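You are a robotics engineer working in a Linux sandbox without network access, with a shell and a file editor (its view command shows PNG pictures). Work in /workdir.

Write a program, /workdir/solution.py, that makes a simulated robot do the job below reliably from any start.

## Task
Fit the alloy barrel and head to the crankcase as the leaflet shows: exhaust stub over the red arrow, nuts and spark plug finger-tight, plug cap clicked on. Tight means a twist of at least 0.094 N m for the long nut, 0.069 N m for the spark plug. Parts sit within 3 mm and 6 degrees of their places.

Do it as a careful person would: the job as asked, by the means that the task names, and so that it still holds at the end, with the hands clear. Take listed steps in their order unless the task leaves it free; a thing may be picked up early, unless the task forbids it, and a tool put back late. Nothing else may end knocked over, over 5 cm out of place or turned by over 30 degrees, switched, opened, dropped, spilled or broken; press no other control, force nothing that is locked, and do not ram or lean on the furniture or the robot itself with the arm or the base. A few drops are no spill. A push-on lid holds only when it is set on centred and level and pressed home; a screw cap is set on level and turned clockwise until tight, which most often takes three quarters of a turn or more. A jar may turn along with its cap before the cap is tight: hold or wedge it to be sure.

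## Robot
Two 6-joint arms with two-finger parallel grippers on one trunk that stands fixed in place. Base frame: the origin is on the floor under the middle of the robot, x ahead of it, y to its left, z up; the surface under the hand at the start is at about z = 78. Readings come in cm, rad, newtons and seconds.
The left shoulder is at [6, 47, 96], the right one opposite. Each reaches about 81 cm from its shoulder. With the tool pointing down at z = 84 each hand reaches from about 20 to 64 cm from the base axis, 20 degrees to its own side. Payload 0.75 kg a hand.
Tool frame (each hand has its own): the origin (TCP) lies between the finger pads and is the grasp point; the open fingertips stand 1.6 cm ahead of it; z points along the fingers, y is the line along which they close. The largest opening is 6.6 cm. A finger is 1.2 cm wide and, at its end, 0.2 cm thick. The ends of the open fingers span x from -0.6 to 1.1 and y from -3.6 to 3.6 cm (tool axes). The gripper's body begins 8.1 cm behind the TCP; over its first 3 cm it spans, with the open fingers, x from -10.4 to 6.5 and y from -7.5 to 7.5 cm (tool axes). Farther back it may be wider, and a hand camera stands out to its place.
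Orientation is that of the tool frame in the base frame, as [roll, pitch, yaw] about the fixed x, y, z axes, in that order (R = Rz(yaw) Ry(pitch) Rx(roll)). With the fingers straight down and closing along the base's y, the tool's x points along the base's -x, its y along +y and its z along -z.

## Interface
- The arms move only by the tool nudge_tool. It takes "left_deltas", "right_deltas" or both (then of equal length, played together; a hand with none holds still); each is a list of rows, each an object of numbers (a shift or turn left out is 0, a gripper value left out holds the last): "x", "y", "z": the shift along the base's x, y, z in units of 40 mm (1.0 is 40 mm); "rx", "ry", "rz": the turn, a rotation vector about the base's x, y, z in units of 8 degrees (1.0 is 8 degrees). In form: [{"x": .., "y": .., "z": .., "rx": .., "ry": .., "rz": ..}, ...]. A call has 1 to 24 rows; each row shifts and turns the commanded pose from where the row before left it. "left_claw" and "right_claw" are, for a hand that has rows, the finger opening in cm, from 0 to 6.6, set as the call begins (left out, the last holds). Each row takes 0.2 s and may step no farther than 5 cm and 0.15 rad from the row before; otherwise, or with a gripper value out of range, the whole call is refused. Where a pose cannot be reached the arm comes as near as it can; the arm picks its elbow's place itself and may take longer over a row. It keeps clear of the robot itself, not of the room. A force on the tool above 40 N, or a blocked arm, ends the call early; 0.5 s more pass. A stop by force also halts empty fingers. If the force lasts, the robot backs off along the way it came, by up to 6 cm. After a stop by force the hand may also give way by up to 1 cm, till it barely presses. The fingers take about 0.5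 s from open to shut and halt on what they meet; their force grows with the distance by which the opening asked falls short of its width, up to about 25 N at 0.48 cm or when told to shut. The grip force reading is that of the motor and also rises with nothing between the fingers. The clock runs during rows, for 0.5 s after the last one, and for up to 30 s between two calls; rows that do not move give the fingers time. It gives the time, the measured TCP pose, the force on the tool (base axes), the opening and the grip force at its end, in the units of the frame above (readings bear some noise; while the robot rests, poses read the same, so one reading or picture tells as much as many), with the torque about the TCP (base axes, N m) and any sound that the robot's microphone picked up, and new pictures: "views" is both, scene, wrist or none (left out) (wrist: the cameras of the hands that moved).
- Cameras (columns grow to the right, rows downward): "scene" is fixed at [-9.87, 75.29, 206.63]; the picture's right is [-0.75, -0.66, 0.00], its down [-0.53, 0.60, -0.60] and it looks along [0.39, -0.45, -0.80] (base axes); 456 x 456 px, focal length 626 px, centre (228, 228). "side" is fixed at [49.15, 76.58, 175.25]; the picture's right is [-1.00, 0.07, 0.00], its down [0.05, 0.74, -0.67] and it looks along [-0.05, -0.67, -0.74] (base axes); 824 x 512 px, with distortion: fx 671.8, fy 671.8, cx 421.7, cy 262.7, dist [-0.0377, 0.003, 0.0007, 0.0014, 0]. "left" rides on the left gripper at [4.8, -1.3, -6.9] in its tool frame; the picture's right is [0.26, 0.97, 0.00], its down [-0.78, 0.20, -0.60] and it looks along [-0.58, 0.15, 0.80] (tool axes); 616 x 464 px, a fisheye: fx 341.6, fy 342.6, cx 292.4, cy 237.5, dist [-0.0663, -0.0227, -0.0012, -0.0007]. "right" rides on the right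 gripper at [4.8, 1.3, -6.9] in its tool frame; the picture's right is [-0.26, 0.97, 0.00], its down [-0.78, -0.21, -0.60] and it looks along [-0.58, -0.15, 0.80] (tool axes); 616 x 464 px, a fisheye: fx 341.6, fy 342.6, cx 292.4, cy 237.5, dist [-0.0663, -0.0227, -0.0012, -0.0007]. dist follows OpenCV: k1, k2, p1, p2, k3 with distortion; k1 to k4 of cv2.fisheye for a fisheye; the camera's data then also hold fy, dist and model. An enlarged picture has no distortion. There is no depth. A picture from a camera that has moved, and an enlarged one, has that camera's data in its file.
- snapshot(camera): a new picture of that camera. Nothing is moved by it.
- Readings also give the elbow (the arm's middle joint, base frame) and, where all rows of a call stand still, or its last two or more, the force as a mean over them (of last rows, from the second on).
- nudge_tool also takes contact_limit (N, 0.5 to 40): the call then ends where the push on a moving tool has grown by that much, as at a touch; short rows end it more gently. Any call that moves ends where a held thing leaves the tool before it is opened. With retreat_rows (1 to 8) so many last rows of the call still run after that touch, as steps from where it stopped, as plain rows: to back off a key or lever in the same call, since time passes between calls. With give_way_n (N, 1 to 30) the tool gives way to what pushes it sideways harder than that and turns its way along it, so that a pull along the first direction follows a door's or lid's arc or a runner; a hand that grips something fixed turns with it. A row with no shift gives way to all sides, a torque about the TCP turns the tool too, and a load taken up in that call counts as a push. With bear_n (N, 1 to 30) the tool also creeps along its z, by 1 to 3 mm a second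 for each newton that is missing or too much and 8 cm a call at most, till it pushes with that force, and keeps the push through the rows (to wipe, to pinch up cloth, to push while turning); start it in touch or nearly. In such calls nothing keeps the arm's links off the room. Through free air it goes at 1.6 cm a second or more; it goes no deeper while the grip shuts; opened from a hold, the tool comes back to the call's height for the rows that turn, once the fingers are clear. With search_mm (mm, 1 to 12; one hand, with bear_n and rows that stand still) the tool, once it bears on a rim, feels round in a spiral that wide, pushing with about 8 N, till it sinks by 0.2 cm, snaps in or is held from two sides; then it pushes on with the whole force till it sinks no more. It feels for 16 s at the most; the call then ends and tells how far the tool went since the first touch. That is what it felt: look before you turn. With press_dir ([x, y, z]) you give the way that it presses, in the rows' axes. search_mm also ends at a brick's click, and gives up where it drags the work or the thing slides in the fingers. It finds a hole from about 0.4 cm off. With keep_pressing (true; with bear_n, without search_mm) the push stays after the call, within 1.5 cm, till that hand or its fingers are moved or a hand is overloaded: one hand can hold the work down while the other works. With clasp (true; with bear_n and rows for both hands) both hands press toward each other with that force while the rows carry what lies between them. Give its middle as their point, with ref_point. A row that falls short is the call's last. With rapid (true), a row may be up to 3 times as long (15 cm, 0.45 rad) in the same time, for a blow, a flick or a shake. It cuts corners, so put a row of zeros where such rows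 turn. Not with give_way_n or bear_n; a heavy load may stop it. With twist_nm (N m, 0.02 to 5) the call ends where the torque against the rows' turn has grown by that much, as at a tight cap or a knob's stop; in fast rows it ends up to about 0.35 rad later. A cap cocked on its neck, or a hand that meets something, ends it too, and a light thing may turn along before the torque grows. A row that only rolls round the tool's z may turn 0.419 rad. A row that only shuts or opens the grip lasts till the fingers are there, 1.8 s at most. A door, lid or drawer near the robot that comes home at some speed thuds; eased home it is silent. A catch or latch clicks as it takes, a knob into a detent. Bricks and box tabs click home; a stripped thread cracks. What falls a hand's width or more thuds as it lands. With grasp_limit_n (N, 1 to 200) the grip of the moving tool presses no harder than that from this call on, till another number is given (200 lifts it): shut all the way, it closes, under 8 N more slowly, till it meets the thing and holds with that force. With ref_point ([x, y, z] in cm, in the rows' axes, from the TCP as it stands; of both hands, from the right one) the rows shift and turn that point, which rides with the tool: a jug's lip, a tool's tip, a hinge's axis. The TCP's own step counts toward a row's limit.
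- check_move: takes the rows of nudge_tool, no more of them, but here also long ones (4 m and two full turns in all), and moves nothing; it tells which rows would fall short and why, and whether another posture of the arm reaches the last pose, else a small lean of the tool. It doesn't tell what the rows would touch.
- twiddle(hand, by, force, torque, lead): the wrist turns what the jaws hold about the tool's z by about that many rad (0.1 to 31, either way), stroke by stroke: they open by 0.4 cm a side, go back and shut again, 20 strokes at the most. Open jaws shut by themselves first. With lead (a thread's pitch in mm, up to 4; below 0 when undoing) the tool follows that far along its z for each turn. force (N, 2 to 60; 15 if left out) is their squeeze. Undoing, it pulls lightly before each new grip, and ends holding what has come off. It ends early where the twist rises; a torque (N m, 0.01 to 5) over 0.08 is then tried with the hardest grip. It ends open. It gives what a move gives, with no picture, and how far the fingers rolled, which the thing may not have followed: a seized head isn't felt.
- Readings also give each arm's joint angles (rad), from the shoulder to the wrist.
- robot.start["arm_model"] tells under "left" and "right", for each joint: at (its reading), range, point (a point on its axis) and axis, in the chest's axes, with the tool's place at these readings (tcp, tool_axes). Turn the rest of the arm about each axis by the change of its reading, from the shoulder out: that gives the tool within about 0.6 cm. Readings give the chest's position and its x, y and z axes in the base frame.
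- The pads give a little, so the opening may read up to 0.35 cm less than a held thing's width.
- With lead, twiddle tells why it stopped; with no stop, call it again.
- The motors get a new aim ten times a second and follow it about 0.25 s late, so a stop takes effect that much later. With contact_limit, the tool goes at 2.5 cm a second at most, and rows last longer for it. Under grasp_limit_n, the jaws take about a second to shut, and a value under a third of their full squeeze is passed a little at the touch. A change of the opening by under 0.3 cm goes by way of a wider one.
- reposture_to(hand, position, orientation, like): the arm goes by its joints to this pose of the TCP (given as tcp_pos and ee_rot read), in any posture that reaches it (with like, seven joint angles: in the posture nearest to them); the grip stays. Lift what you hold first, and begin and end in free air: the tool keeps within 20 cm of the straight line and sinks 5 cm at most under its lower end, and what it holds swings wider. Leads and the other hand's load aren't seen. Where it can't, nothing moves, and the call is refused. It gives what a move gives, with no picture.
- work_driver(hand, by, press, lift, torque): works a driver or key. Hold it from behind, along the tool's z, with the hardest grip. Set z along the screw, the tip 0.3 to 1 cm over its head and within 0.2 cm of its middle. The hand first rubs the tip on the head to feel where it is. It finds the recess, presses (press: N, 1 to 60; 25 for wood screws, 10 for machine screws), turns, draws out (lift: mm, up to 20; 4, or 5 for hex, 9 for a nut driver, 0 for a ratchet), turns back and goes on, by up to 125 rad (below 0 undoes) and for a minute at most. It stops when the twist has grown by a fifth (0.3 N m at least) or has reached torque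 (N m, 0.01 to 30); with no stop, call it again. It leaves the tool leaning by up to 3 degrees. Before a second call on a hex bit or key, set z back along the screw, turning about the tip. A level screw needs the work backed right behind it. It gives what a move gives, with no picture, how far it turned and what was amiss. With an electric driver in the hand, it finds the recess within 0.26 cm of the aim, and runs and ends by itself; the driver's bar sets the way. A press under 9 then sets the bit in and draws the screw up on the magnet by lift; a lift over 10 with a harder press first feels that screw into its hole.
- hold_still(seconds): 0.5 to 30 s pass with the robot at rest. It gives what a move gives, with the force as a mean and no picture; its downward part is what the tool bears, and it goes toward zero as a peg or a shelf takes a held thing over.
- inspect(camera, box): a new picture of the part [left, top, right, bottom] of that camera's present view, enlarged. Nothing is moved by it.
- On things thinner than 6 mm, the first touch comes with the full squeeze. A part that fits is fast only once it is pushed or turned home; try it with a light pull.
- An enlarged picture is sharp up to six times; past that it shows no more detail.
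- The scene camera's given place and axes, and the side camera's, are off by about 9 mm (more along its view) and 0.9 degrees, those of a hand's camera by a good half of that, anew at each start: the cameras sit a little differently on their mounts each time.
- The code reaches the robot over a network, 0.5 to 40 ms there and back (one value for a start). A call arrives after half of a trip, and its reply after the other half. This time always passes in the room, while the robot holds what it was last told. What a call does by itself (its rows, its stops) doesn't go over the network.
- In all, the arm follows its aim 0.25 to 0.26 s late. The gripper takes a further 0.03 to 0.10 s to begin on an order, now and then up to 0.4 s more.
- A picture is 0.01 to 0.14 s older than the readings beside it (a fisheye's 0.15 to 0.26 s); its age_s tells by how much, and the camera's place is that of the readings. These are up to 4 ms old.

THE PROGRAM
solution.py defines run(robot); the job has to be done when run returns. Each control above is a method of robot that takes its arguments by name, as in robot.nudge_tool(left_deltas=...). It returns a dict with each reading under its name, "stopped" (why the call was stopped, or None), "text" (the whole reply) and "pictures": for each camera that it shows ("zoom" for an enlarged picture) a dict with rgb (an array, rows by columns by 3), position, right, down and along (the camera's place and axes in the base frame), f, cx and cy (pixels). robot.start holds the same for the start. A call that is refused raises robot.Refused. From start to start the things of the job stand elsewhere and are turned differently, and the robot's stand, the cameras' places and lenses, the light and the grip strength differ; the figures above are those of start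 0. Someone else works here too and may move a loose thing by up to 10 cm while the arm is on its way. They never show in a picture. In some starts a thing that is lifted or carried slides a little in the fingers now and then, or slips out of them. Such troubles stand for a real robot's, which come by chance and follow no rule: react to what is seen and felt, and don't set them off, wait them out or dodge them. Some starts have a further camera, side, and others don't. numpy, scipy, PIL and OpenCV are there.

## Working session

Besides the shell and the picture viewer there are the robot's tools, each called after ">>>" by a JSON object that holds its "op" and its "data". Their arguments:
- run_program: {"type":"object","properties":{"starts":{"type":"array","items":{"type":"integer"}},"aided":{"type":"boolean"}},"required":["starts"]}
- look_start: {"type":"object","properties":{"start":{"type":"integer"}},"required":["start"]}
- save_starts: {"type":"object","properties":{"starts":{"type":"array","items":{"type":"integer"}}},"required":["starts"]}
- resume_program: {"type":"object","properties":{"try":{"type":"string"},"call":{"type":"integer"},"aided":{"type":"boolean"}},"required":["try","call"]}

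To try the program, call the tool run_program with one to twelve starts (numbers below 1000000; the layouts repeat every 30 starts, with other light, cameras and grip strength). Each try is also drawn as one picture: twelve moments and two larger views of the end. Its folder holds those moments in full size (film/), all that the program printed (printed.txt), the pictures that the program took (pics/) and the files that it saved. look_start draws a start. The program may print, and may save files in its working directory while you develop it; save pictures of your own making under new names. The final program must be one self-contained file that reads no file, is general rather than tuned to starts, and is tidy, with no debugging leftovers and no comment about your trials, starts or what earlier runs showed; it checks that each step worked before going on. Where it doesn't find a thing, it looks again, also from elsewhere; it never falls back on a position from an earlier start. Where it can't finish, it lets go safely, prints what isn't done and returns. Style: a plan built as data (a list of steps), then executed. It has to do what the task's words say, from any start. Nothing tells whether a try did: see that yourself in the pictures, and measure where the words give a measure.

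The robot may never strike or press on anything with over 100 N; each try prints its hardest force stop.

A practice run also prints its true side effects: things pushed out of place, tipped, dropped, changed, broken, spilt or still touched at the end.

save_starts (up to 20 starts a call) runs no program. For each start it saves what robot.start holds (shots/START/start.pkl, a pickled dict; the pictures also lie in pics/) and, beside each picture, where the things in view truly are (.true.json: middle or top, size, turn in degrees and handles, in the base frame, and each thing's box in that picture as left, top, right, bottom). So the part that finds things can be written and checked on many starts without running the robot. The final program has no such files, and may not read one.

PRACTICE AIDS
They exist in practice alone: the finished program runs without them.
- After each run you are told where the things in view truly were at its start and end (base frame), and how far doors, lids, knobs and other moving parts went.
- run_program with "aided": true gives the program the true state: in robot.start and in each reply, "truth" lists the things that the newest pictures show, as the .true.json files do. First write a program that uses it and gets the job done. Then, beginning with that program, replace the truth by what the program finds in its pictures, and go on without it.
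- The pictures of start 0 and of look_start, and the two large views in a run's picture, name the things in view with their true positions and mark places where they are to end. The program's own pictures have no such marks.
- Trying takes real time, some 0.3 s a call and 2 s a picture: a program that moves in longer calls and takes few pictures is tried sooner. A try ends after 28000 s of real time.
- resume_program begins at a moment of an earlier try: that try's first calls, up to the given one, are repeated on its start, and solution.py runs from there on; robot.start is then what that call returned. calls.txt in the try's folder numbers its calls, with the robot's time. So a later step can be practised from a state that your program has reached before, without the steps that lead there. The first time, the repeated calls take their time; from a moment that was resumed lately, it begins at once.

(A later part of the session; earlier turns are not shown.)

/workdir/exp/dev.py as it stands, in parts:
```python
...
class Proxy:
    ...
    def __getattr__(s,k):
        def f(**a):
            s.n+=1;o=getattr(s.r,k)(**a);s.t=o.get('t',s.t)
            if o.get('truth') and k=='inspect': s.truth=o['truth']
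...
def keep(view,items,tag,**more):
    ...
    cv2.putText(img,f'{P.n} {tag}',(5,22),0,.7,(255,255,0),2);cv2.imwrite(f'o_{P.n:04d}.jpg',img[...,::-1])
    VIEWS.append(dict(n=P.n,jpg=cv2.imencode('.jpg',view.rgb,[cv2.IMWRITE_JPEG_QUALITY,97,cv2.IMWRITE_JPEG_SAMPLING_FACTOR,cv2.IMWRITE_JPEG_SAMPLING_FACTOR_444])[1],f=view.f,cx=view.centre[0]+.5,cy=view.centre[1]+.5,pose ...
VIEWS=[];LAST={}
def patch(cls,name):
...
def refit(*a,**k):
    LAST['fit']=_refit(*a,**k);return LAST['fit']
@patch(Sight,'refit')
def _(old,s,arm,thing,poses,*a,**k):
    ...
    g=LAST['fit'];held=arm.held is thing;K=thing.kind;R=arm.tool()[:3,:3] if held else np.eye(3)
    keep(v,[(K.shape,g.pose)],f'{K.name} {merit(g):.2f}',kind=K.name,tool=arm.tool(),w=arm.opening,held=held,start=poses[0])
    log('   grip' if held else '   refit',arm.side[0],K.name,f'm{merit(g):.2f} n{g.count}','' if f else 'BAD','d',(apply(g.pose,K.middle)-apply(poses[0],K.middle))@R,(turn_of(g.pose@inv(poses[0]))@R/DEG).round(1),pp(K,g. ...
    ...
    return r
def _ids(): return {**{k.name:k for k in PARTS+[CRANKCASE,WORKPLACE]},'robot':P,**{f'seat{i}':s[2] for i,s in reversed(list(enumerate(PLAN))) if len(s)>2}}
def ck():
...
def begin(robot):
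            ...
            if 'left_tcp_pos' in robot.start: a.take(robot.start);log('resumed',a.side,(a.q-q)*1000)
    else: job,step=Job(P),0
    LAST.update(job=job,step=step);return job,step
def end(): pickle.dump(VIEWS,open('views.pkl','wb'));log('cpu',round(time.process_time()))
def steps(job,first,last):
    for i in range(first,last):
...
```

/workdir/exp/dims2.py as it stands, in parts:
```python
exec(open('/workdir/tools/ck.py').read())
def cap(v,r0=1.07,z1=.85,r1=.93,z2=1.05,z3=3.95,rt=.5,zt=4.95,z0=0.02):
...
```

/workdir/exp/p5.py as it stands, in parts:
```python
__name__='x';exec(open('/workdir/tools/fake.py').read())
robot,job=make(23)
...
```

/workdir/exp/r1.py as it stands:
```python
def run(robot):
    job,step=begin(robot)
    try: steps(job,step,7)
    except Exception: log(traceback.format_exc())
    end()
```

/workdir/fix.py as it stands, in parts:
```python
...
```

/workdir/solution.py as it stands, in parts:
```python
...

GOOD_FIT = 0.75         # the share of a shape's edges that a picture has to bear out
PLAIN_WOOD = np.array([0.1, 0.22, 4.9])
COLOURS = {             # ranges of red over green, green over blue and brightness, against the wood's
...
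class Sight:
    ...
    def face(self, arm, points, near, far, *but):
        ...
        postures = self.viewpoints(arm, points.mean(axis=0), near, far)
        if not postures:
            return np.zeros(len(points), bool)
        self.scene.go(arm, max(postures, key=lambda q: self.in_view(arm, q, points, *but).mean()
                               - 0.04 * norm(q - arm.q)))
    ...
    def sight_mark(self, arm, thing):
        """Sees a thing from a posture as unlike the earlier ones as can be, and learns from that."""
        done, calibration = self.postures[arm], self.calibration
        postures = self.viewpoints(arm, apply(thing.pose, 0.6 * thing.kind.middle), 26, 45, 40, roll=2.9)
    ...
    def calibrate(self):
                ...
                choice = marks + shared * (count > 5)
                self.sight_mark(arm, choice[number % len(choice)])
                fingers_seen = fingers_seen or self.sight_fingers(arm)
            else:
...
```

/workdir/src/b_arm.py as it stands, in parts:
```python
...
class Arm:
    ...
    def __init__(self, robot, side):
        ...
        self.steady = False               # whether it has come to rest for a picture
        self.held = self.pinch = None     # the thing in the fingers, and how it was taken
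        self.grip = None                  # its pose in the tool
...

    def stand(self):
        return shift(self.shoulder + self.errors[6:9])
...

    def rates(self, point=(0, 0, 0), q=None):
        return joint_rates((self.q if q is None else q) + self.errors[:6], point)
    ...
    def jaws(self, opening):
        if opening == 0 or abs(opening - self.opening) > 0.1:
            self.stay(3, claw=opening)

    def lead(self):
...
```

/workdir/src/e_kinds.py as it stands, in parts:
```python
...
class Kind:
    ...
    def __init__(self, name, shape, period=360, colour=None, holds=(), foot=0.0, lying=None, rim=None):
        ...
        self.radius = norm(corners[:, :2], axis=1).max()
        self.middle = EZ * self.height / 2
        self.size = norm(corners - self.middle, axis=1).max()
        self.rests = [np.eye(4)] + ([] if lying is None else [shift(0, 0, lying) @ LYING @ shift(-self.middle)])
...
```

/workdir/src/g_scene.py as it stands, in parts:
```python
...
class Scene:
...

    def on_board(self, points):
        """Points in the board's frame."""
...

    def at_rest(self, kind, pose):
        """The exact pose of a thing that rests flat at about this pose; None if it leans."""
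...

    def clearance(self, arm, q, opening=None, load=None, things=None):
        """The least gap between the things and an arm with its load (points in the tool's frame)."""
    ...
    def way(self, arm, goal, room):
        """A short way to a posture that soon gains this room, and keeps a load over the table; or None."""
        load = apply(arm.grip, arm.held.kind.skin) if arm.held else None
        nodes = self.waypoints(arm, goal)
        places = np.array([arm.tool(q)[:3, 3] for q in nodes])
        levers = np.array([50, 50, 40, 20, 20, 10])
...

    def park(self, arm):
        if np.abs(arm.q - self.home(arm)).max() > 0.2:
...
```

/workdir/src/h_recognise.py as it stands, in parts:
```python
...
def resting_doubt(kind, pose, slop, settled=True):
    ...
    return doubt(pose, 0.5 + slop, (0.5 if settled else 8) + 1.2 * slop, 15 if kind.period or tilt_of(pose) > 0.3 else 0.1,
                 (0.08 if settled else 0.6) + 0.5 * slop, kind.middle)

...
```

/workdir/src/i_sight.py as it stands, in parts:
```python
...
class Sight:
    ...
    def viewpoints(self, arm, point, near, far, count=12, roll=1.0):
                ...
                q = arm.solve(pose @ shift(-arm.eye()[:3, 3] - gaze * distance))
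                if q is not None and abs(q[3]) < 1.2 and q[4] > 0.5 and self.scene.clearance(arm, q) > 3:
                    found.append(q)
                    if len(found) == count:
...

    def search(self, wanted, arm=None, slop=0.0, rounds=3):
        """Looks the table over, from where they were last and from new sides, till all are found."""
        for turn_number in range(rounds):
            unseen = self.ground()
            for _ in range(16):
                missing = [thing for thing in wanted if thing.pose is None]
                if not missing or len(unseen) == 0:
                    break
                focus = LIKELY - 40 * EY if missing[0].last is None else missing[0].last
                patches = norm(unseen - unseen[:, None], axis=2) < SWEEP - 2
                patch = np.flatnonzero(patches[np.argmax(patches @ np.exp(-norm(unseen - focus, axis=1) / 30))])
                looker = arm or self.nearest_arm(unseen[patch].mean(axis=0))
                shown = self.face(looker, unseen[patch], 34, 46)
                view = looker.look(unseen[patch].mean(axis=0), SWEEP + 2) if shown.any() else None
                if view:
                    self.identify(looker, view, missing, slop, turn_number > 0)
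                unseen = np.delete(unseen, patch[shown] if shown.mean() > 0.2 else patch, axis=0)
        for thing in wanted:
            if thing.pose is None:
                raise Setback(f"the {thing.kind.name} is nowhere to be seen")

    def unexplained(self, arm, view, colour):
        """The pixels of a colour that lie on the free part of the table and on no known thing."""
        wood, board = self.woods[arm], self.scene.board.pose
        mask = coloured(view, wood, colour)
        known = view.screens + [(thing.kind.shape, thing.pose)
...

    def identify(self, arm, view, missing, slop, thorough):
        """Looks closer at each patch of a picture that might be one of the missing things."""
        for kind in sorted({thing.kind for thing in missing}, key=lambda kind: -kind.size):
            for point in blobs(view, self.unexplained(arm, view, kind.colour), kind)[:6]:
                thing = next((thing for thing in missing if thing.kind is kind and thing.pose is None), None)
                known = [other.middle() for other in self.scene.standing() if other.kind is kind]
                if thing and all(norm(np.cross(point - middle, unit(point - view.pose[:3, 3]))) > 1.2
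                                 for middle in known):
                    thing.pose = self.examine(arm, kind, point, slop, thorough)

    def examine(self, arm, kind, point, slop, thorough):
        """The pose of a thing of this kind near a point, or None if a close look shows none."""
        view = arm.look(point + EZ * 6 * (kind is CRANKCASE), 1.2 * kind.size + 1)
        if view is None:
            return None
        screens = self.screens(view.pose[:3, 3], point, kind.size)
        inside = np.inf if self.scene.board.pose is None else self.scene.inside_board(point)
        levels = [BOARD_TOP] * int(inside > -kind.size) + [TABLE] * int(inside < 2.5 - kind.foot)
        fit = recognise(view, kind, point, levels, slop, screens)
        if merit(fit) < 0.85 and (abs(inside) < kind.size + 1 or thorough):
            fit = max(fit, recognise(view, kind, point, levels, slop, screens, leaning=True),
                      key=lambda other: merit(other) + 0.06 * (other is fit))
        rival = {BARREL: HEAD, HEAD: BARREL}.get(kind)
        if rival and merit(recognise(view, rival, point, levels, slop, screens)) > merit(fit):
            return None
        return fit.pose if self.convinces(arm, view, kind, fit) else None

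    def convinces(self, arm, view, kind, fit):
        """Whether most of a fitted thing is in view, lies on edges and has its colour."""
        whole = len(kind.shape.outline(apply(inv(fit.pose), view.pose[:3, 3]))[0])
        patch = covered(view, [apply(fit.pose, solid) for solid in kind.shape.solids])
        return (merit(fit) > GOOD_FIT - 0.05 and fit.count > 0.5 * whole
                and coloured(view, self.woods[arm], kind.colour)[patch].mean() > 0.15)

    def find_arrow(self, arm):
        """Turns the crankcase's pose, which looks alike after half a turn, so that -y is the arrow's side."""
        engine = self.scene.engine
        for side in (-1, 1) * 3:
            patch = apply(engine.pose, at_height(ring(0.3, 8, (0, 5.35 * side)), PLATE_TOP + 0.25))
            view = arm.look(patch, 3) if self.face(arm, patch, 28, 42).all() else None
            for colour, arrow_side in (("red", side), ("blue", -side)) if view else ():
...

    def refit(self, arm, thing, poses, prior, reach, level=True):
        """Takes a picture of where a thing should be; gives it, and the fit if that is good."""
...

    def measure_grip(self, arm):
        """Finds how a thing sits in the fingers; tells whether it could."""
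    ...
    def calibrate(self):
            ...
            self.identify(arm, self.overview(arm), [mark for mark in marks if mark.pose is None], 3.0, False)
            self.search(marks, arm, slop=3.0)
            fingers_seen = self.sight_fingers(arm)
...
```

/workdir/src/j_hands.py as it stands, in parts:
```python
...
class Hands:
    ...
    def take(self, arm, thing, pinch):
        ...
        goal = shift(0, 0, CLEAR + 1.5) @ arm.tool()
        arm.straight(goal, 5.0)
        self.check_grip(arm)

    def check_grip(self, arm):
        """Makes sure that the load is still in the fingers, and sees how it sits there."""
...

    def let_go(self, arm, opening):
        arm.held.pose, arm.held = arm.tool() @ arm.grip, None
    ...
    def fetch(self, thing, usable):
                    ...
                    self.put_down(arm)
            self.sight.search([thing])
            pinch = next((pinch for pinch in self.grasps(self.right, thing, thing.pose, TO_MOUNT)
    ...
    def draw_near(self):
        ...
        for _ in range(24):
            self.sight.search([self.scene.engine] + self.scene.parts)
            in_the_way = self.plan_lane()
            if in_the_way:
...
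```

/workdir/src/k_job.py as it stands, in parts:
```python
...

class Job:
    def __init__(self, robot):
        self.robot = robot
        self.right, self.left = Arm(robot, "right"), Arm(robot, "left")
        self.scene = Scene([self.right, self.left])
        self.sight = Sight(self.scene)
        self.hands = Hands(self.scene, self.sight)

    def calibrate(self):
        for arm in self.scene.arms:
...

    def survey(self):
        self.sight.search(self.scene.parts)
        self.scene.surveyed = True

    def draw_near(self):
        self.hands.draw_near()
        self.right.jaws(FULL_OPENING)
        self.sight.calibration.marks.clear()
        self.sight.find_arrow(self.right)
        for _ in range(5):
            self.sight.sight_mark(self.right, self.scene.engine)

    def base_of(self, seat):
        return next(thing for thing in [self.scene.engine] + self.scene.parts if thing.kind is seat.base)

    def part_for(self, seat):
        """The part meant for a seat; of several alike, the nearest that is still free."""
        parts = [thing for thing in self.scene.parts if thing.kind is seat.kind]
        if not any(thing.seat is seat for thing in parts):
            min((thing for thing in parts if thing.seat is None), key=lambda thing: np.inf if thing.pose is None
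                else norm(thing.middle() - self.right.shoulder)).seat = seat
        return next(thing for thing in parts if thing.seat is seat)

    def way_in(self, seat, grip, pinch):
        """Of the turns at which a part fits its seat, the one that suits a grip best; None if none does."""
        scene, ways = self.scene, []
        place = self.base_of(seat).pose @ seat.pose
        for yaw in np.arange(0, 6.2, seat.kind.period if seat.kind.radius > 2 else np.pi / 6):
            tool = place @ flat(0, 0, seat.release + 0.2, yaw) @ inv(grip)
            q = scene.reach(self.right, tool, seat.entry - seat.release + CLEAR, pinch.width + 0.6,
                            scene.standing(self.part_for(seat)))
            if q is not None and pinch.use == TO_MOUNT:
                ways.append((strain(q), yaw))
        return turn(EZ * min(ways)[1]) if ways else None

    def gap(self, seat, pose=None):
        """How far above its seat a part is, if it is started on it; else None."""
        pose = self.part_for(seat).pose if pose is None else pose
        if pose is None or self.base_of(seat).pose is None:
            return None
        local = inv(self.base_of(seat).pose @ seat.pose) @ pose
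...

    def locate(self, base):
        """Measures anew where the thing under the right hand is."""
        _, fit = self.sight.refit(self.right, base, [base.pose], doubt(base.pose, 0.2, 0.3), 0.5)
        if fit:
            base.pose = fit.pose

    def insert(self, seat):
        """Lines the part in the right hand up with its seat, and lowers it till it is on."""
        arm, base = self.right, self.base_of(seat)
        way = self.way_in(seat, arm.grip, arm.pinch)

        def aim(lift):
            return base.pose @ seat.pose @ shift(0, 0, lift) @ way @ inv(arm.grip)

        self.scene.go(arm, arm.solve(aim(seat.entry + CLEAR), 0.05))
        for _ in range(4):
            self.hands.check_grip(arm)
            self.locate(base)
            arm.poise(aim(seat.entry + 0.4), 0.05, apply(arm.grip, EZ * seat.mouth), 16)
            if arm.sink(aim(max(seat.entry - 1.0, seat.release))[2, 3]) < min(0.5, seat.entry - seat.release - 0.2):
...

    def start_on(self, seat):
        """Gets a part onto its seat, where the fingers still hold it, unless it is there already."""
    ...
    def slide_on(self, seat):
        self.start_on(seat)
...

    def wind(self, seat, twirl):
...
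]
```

```bash
cd /workdir && export OMP_NUM_THREADS=1 OPENBLAS_NUM_THREADS=1; cp -r src /tmp/src_bak1; python3 - <<'E'
import sys;sys.path.insert(0,'tools');from sub import *
# scene
sub('g','''    def on_board(self, points):''','''    def mounted(self):
        return [part for part in self.parts if part.carrier is not None]

    def assembly(self):
        """The crankcase with all that is on it, as one kind of thing."""
        shape = Shape(1.0).add(CRANKCASE.shape, np.eye(4))
        for part in self.mounted():
            shape.add(part.kind.shape, inv(self.engine.pose) @ part.pose)
        return Kind(CRANKCASE.name, shape)

    def on_board(self, points):''')
sub('g','''        load = apply(arm.grip, arm.held.kind.skin) if arm.held else None
        nodes = self.waypoints(arm, goal)
''','''        load, nodes = arm.load(), self.waypoints(arm, goal)
''')
sub('g','''    def park(self, arm):''','''    def back_off(self, arm):
        """Raises a hand till it is clear of everything, with its load."""
        for _ in range(8):
            if self.clearance(arm, arm.q, load=arm.load()) > 0.6:
                break
            q = arm.solve(shift(0, 0, 2) @ arm.tool(), 0.05)
            arm.follow([arm.q + [0, -0.04, 0, 0, 0.04, 0] if q is None else q], 5.0)

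    def park(self, arm):''')
sub('b','''    def rates(self, point=''','''    def load(self):
        """Points all over the thing in the fingers, in the tool's frame; None without one."""
        return apply(self.grip, self.held.kind.skin) if self.held else None

    def rates(self, point=''')
# recognise
sub('h','(0.08 if settled else 0.6) + 0.5 * slop','(0.03 if settled else 0.4) + 0.5 * slop')
# sight
sub('i','''                if q is not None and abs(q[3]) < 1.2 and q[4] > 0.5 and self.scene.clearance(arm, q) > 3:
''','''                if (q is not None and abs(q[3]) < 1.2 and q[4] > 0.5 and arm.tool(q)[2, 3] > BOARD_TOP + 11
                        and self.scene.clearance(arm, q) > 3):
''')
between('i','    def search(self','    def unexplained(','''    def search(self, wanted, arm=None, slop=0.0, rounds=3):
        """Looks the table over, from where they were last and from new sides, till all are found."""
        for round_number in range(rounds):
            unseen = self.ground()
            for _ in range(16):
                missing = [thing for thing in wanted if thing.pose is None]
                if not missing or len(unseen) == 0:
                    break
                focus = LIKELY - 40 * EY if missing[0].last is None else missing[0].last
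                patches = norm(unseen - unseen[:, None], axis=2) < SWEEP - 2
                patch = np.flatnonzero(patches[np.argmax(patches @ np.exp(-norm(unseen - focus, axis=1) / 30))])
                looker = arm or self.nearest_arm(unseen[patch].mean(axis=0))
                shown = self.face(looker, unseen[patch], 34, 46)
                view = looker.look(unseen[patch].mean(axis=0), SWEEP + 2) if shown.any() else None
                if view:
                    self.identify(looker, view, missing, slop, round_number > 0)
                unseen = np.delete(unseen, patch[shown] if shown.mean() > 0.2 else patch, axis=0)

    def find(self, wanted, arm=None, slop=0.0):
        self.search(wanted, arm, slop)
        for thing in wanted:
            if thing.pose is None:
                raise Setback(f"the {thing.kind.name} is nowhere to be seen")

''')
between('i','    def identify(self','    def find_arrow(','''    def identify(self, arm, view, missing, slop, thorough):
        """Looks at each patch of a picture that might be a missing thing, and goes nearer when in doubt."""
        doubtful = []
        for kind in sorted({thing.kind for thing in missing}, key=lambda kind: -kind.size):
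            for point in blobs(view, self.unexplained(arm, view, kind.colour), kind)[:6]:
                fit = self.examine(arm, missing, kind, point, slop, thorough, False)
                if fit and merit(fit) > (0.3 if thorough else 0.45):
                    doubtful.append((-merit(fit), kind, apply(fit.pose, min(1, 2 / kind.height) * kind.middle)))
        for _, kind, point in sorted(doubtful, key=lambda entry: entry[0]):
            if self.unaccounted(missing, kind, point + EZ, point):
                looker = arm if slop else self.nearest_arm(point)
                self.face(looker, point + at_height(ring(kind.radius, 8), 0.3), 22 + kind.size, 36 + kind.size)
                self.examine(looker, missing, kind, point, slop, True, True)

    def unaccounted(self, missing, kind, eye, point):
        """A missing thing of a kind, unless a known one lies on the line of sight to a point."""
        known = [other.middle() for other in self.scene.standing() if other.kind is kind]
        if any(norm(np.cross(point - middle, unit(point - eye))) < 1.2 for middle in known):
            return None
        return next((thing for thing in missing if thing.kind is kind and thing.pose is None), None)

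    def examine(self, arm, missing, kind, point, slop, thorough, near):
        """Notes a missing thing's pose if an enlarged picture of a point shows it; else gives the best fit."""
        thing = self.unaccounted(missing, kind, (arm.tool() @ arm.eye())[:3, 3], point)
        view = thing and arm.look(point + EZ * 6 * (kind is CRANKCASE), 1.2 * kind.size + 1)
        if view is None:
            return None
        screens = self.screens(view.pose[:3, 3], point, kind.size)
        inside = np.inf if self.scene.board.pose is None else self.scene.inside_board(point)
        levels = [BOARD_TOP] * int(inside > -kind.size) + [TABLE] * int(inside < 2.5 - kind.foot)
        levels += [BOARD_TOP + RISER_HEIGHT] * int(kind in GASKETS and not slop)
        fit = level = recognise(view, kind, point, levels, slop, screens)
        if merit(level) < 0.85 and (abs(inside) < kind.size + 1 or thorough):
            leaning = recognise(view, kind, point, levels, slop, screens, leaning=True)
            fit = leaning if merit(leaning) > merit(level) + 0.1 else level
        rival = {BARREL: HEAD, HEAD: BARREL}.get(kind)
        if rival and merit(recognise(view, rival, point, levels, slop, screens)) > merit(fit):
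            return None
        if not (self.convinces(arm, view, kind, fit) and (near or fit is level)):
            return fit
        thing.pose = fit.pose if slop else self.scene.settled(kind, fit.pose)
        return None

    def convinces(self, arm, view, kind, fit):
        """Whether most of a fitted thing is in view, lies on edges and has its colour."""
        whole = len(kind.shape.outline(apply(inv(fit.pose), view.pose[:3, 3]))[0])
        patch = covered(view, [apply(fit.pose, solid) for solid in kind.shape.solids])
        return (merit(fit) > kind.fair and fit.count > 0.5 * whole
                and coloured(view, self.woods[arm], kind.colour)[patch].mean() > 0.15)

''')
sub('e','''        self.middle = EZ * self.height / 2
''','''        self.fair = 0.58 if self.radius < 2 else 0.7      # the merit of a fit that counts as finding it
        self.middle = EZ * self.height / 2
''')
between('g','    def at_rest(self','    def clearance(','''    def settled(self, kind, pose):
        """The exact pose of a thing that rests flat at about this pose; the same pose if it leans."""
        middle, up = apply(pose, kind.middle), pose[:3, 2]
        for rest, level in itertools.product(kind.rests, (TABLE, BOARD_TOP, BOARD_TOP + RISER_HEIGHT)):
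            height = level + apply(rest, kind.middle)[2]
            if abs(middle[2] - height) < 0.3 and abs(tilt_of(pose) - tilt_of(rest)) * kind.radius < 0.15:
                yaw = math.atan2(up[0], -up[1]) if tilt_of(rest) > 1 else yaw_of(pose)
                return flat(*middle[:2], level, yaw) @ rest
        return pose

''')
between('i','    def refit(self','    def measure_grip(','''    def refit(self, arm, thing, poses, prior, reach, level=True, bare=False):
        """Takes a picture of where a thing should be; gives it, and the fit if that is good. The
        crankcase is fitted with all that is on it, unless it is wanted bare."""
        kind, riders = thing.kind, []
        if thing is self.scene.engine and not bare:
            kind, riders = self.scene.assembly(), self.scene.mounted()
        view = arm.look(apply(poses[0], kind.skin), reach + 0.3)
        if view is None:
            return None, None
        screens = self.screens(view.pose[:3, 3], apply(poses[0], kind.middle), kind.size, thing, *riders)
        fit = refit(view, kind, poses, prior, reach, screens, level)
        return view, fit if merit(fit) > kind.fair - 0.08 else None

    def relocate(self, arm, thing, poses, settled, reach):
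        """Finds a standing thing anew near one of some poses; tells whether it could."""
        _, fit = self.refit(arm, thing, poses, resting_doubt(thing.kind, poses[0], 0.1, settled), reach)
        if fit:
            thing.pose = self.scene.settled(thing.kind, fit.pose)
        return fit is not None

    def measure(self, arm, thing, reach=1.0):
        """Tells whether a thing is still about in its place, and notes where exactly."""
        pose = thing.pose
        twists = [0, 10, -10, 25, -25] if thing.kind.period or tilt_of(pose) > 0.3 else [0]
        return self.relocate(arm, thing, [spun(pose, twist * DEG, thing.middle()) for twist in twists],
                             self.scene.settled(thing.kind, pose) is not pose, reach)

    def follow_engine(self, arm):
        """Looks from farther off where the engine stands now."""
        engine = self.scene.engine
        for reach in (1.0, 5.0, 11.0, 11.0):
            self.face(arm, apply(engine.pose, CRANKCASE.skin), 30 + reach, 40 + reach, engine, *self.scene.mounted())
            if self.measure(arm, engine, reach):
                return
        if self.scene.mounted():
            raise Setback("the engine is not to be seen")
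        engine.lose()

''')
sub('i','self.search(marks, arm, slop=3.0)','self.find(marks, arm, slop=3.0)')
sub('j','self.sight.search([thing])','self.sight.find([thing])')
sub('j','''            self.sight.search([self.scene.engine] + self.scene.parts)
''','''            self.sight.find([self.scene.engine] + [part for part in self.scene.parts if part.last is not None])
''')
sub('j','''        arm.straight(goal, 5.0)
        self.check_grip(arm)
''','''        arm.straight(goal, 5.0)
        self.scene.back_off(arm)
        self.check_grip(arm)
''')
between('j','    def check_grip(self','    def let_go(','''    def has_lost(self, arm):
        """Notes, and tells, whether the load has left the fingers."""
        thing = arm.held
        if arm.opening < max(0.4, 0.5 * arm.pinch.width) and thing is not self.scene.engine:
            thing.pose, arm.held = arm.tool() @ arm.grip, None
            thing.lose()
        return arm.held is None

    def check_grip(self, arm):
        """Makes sure that the load is still in the fingers, and sees how it sits there."""
        name = arm.held.kind.name
        if self.has_lost(arm):
            raise Setback(f"the {name} slipped out of the fingers")
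        return self.sight.measure_grip(arm)

''')
between('k','    def survey(self','    def base_of(','''    def survey(self):
        """Finds the parts; a small one that is hidden now is looked for again when its turn comes."""
        self.sight.search(self.scene.parts, rounds=1)
        self.sight.find([part for part in self.scene.parts if part.kind.radius > 2])
        self.scene.surveyed = True
        self.sight.search(self.scene.parts, rounds=2)

    def draw_near(self):
        self.hands.draw_near()
        self.right.jaws(FULL_OPENING)
        self.sight.calibration.marks.clear()
        self.sight.find_arrow(self.right)
        for _ in range(5):
            self.sight.sight_mark(self.right, self.scene.engine)
        self.site = self.scene.engine.pose

    def recover(self):
        """After a setback: notes what is lost, frees the hands, and sees whether the engine has moved."""
        scene, engine = self.scene, self.scene.engine
        for arm in scene.arms:
            arm.stay(3)
            thing = None if arm.held and self.hands.has_lost(arm) else arm.held
            if thing is engine or thing and thing.seat and self.gap(thing.seat, arm.tool() @ arm.grip) is not None:
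                self.hands.release(arm)
                thing.rest_on(thing.seat and self.base_of(thing.seat))
            elif thing is None and arm.shut:
                arm.jaws(arm.opening + 1.0)
            scene.back_off(arm)
        if scene.surveyed and engine.pose is not None:
            self.sight.follow_engine(self.right)
            if self.site is not None and not scene.mounted() and (
                    engine.pose is None or apart(self.site, engine.pose)[0] > 1):
                self.draw_near()

    def stand_back(self):
        """Puts down what the hands hold, and takes them away from the work."""
        for arm in self.scene.arms:
            if arm.held:
                self.hands.put_down(arm)
            self.scene.back_off(arm)
            self.scene.park(arm)

    def attempt(self, name, action, *arguments):
        """Carries out one step, and takes it up again after setbacks; tells whether it was done."""
        for number in range(ATTEMPTS):
            try:
                if number:
                    self.recover()
                action(self, *arguments)
                return True
            except (Setback, self.robot.Refused) as setback:
                print(f"Setback in '{name}': {setback}")
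        return False

''')
sub('k','''        self.hands = Hands(self.scene, self.sight)
''','''        self.hands = Hands(self.scene, self.sight)
        self.site = None        # where the crankcase has been drawn to
''')
sub('k','''

class Job:
''','''
ATTEMPTS = 8            # at each step


class Job:
    """The steps of the job; each one can be taken up again from where it has got to."""

''')
sub('b','''        self.held = self.pinch = None ''','''        self.shut = False                 # whether the fingers squeeze
        self.held = self.pinch = None ''')
sub('b','''        if opening == 0 or abs(opening - self.opening) > 0.1:
            self.stay(3, claw=opening)
''','''        if self.shut or opening == 0 or abs(opening - self.opening) > 0.1:
            self.shut = opening == 0
            self.stay(3, claw=opening)
''')
between('k','    def locate(self','    def insert(','''    def locate(self, base):
        """Measures anew where the engine is, and then the thing on it that the next part goes on."""
        engine = self.scene.engine
        _, fit = self.sight.refit(self.right, engine, [engine.pose], doubt(engine.pose, 0.2, 0.3), 0.5)
        if not fit:
            raise Setback("the engine is not where it was")
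        engine.pose = fit.pose
        if self.scene.mounted():
            prior = doubt(base.pose, 0.1, 0.1, height=0.01, about=2 * base.kind.middle)
            _, fit = self.sight.refit(self.right, base, [base.pose], prior, 0.15, bare=True)
            if fit and apart(fit.pose, base.pose)[0] < 0.3:
                base.pose = fit.pose

''')
sub('k','''            self.hands.check_grip(arm)
            self.locate(base)
''','''            arm.sounds.clear()
            self.hands.check_grip(arm)
            self.locate(base)
''')
between('k','    def start_on(self','    def wind(','''    def sits(self, seat, within):
        gap = self.gap(seat)
        return gap is not None and gap < within

    def start_on(self, seat, within):
        """Gets a part onto its seat, where the fingers still hold it, unless it is this near to it already."""
        part = self.part_for(seat)
        if part.pose is None and part.last is not None and norm((part.last - self.scene.engine.middle())[:2]) < 8:
            self.look_at_seat(seat)
        if self.right.held is part or not self.sits(seat, within):
            self.hands.fetch(part, lambda grip, pinch: self.way_in(seat, grip, pinch) is not None)
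            self.insert(seat)

    def confirm(self, seat, within=0.3):
        """Lets go of a part, and makes sure that it sits on its seat."""
        if self.right.held:
            self.hands.release(self.right)
        self.look_at_seat(seat)
        if not self.sits(seat, within):
            raise Setback(f"the {seat.kind.name} is not on its seat")

    def slide_on(self, seat):
        """Puts a part on the studs. A gasket that hangs on them is taken down by the next part."""
        within = seat.entry if seat.kind in GASKETS else 0.3
        self.start_on(seat, within)
        self.confirm(seat, within)

    def click_on(self, seat):
        arm = self.right
        self.start_on(seat, 0.3 if arm.heard("snap") else -1)
        for push in (12.0, 17.0, 22.0):
            if not arm.heard("snap"):
                arm.sink(arm.tool()[2, 3] - 1.0, push)
        self.confirm(seat)
        if not arm.heard("snap"):
            raise Setback(f"the {seat.kind.name} has not clicked")

''')
sub('b','''    def stand(self):''','''    def heard(self, sound):
        return any(sound in line for line in self.sounds)

    def stand(self):''')
sub('k','''        self.start_on(seat)
        self.wind(''','''        self.start_on(seat, seat.entry)
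        self.wind(''')
sub('k','''    ("click the plug cap on", Job.slide_on, Seat(CAP, PLUG, shift(0, 0, 3.2), 3.2, 0, 0)),
''','''    ("click the plug cap on", Job.click_on, Seat(CAP, PLUG, shift(0, 0, 3.2), 3.2, 0, 0)),
    ("take the hands clear", Job.stand_back),
''')
open('/workdir/src/k_job.py','a').write('''

def run(robot):
    job = Job(robot)
    for number, step in enumerate(PLAN):
        if not job.attempt(*step):
            job.attempt(*PLAN[-1])
            print("Not done:", "; ".join(name for name, *_ in PLAN[number:-1]))
            return
    print("The top end is fitted.")
''')
# dev harness
D='/workdir/exp/dev.py'
between(D,'def steps(',None,'''_print=print
def print(*a,**k):
    if not k: log('!!',*a)
    _print(*a,**k)
@patch(Job,'recover')
def _(old,s):
    ck();log(' RECOVER');return old(s)
def steps(job,first,last,recover=False):
    for i in range(first,last):
        LAST['step']=i;ck();log('STEP',i,PLAN[i][0],'cpu',round(time.process_time()))
        if recover and i==first: job.attempt('recover',Job.recover)
        if not job.attempt(*PLAN[i]): _print('FAILED',i,PLAN[i][0]);return False
        if i==0: log([(a.errors[:6]/DEG).round(1) for a in job.scene.arms],pp(WORKPLACE,job.scene.board.pose))
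        if time.time()-T0>LIMIT: _print('TIME',i);return False
    LAST['step']=last;ck();_print('DONE');return True
T0=time.time();LIMIT=6000
''')
sub(D,"""    VIEWS.append(dict(""","""    pickle.dump((dict(""")
sub(D,"truth=P.truth,**more))","truth=P.truth,**more)),VIEWS);VIEWS.flush()")
sub(D,"VIEWS=[];LAST={}","VIEWS=open('views.pkl','wb');LAST={}")
sub(D,"def end(): pickle.dump(VIEWS,open('views.pkl','wb'));log(","def end(): log(")
sub(D,"LAST['fit']=_refit(*a,**k);","LAST['kind']=a[1];LAST['screens']=a[5];LAST['fit']=_refit(*a,**k);")
sub(D,"keep(v,[(K.shape,g.pose)],f'{K.name} {merit(g):.2f}',","keep(v,[(LAST['kind'].shape,g.pose)],f'{K.name} {merit(g):.2f}',")
sub(D,"            s.n+=1;o=getattr","            if time.time()-T0>LIMIT+300: raise RuntimeError('time')\n            s.n+=1;o=getattr")
open('/workdir/exp/r1.py','w').write('''ATTEMPTS=5
def run(robot):
    job,step=begin(robot)
    try: steps(job,step,len(PLAN))
    except Exception: log(traceback.format_exc());_print(traceback.format_exc()[-600:])
    end()
''')
E
grep -n "at_rest\|level_at\|GOOD_FIT" src/*.py tools/*.py | grep -v "^src/h.*= 0.75"; cat tools/ck.py; df -h /workdir | tail -1; du -sh runs
```

```text
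src/g_scene.py:73:    def level_at(self, point):
src/i_sight.py:254:        if fit and merit(fit) > GOOD_FIT - 0.03 and fit.count > 80:
exec(open('/workdir/tools/env.py').read())
def loadck(path):
    I={**{k.name:k for k in PARTS+[CRANKCASE,WORKPLACE]},'robot':None,**{f'seat{i}':s[2] for i,s in enumerate(PLAN) if len(s)>2}}
    class Un(pickle.Unpickler):
        def persistent_load(s,k): return globals()[k[4:]] if k.startswith('cls:') else I[k]
    return Un(open(path,'rb')).load()[0]
def views(run,**want):
    out=[]
    for z in pickle.load(open(run+'/views.pkl','rb')):
        if all(z.get(k)==v for k,v in want.items()):
            v=View(dict(rgb=cv2.imdecode(z['jpg'],1),f=z['f'],cx=z['cx'],cy=z['cy']),z['pose'],[(fingers(z['w']),z['tool'])] if 'tool' in z else []);v.z=z;out.append(v)
    return out
/dev/vda        252G  3.7G   78G   5% /
2.0G	runs
```

```bash
cd /workdir && export OMP_NUM_THREADS=1 OPENBLAS_NUM_THREADS=1; python3 - <<'E'
import sys;sys.path.insert(0,'tools');from sub import *
between('g','    def level_at(','    def settled(','')
between('h','GOOD_FIT = ','PLAIN_WOOD','')
sub('i','''        """Sees a thing from a posture as unlike the earlier ones as can be, and learns from that."""
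''','''        """Learns from how a thing looks from a posture unlike the earlier ones; tells whether it was seen."""
''')
sub('i','''        if not postures:
            return
''','''        if not postures:
            return False
''')
sub('i','''        if fit and merit(fit) > GOOD_FIT - 0.03 and fit.count > 80:
            done.append(arm.q)
            calibration.note(arm, view, fit, thing)
            calibration.solve()
''','''        if fit and merit(fit) > thing.kind.fair and fit.count > 80:
            done.append(arm.q)
            calibration.note(arm, view, fit, thing)
            calibration.solve()
        return fit is not None
''')
sub('i','''                self.sight_mark(arm, choice[number % len(choice)])
''','''                mark = choice[number % len(choice)]
                if not self.sight_mark(arm, mark) and not self.sight_mark(arm, mark) and mark in marks:
                    mark.lose()
                    self.calibration.marks.pop(mark, None)
                    self.find([mark], arm, slop=3.0)
''')
sub('/workdir/tools/fake.py','Sight.find_arrow=Sight.sight_mark=','Arm.heard=lambda s,x:s.held is not None or s.reply is not None\nJob.locate=Sight.find_arrow=Sight.sight_mark=')
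sub('/workdir/exp/dev.py',"    else: job,step=Job(P),0\n","    else: job,step=Job(P),0\n    for a in job.scene.arms: a.lens={**a.lens,'rgb':a.lens['rgb'][:,:,:0]}\n")
sub('/workdir/tools/ck.py',"    for z in pickle.load(open(run+'/views.pkl','rb')):\n","    for z in records(run+'/views.pkl'):\n")
sub('/workdir/tools/ck.py',"def views(","def records(p):\n    f=open(p,'rb')\n    while f.peek(1): yield pickle.load(f)\ndef views(")
sub('/workdir/tools/ck.py',"for i,s in enumerate(PLAN) if","for i,s in reversed(list(enumerate(PLAN))) if")
E
echo > fix.py; python3 tools/fake.py 3; python3 tools/build.py exp/dev.py exp/r1.py; python3 -m pyflakes solution.py 2>&1 | head; free -m
```

```text
3 ok cpu 13 calls 556 t 822 R:barrel(60,-19)L10>(56,-59) R:head(39,-24)L0>(53,-43) R:nut(56,-6)L30>(55,-31) R:crankc(54,4)L38>(53,-5) R:crankc(52,-4)L30>(51,-13) R:crankc(50,-13)L30>(43,-18) R:crankc(45,-19)L30>(43,-20) L:gasket(41,22)L10>(46,-2) R:gasket(46,-2)L0! R:barrel(56,-59)L0! L:gasket(55,21)L0>(46,-1) R:gasket(46,-1)L0! R:head(53,-43)L0! R:nut(36,-6)L0 R:nut(55,-31)L0 L:nut(34,26)L7>(38,-6) R:nut(38,-6)L0 L:nut(44,30)L7>(38,-6) R:nut(38,-6)L0 L:plug(40,40)L15>(43,-5) R:plug(43,-5)L0 L:cap(54,29)L7>(43,-2) R:cap(43,-2)L0!
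python3.13: No module named pyflakes
               total        used        free      shared  buff/cache   available
Mem:            3984         357        3571          13         281        3626
Swap:              0           0           0
```

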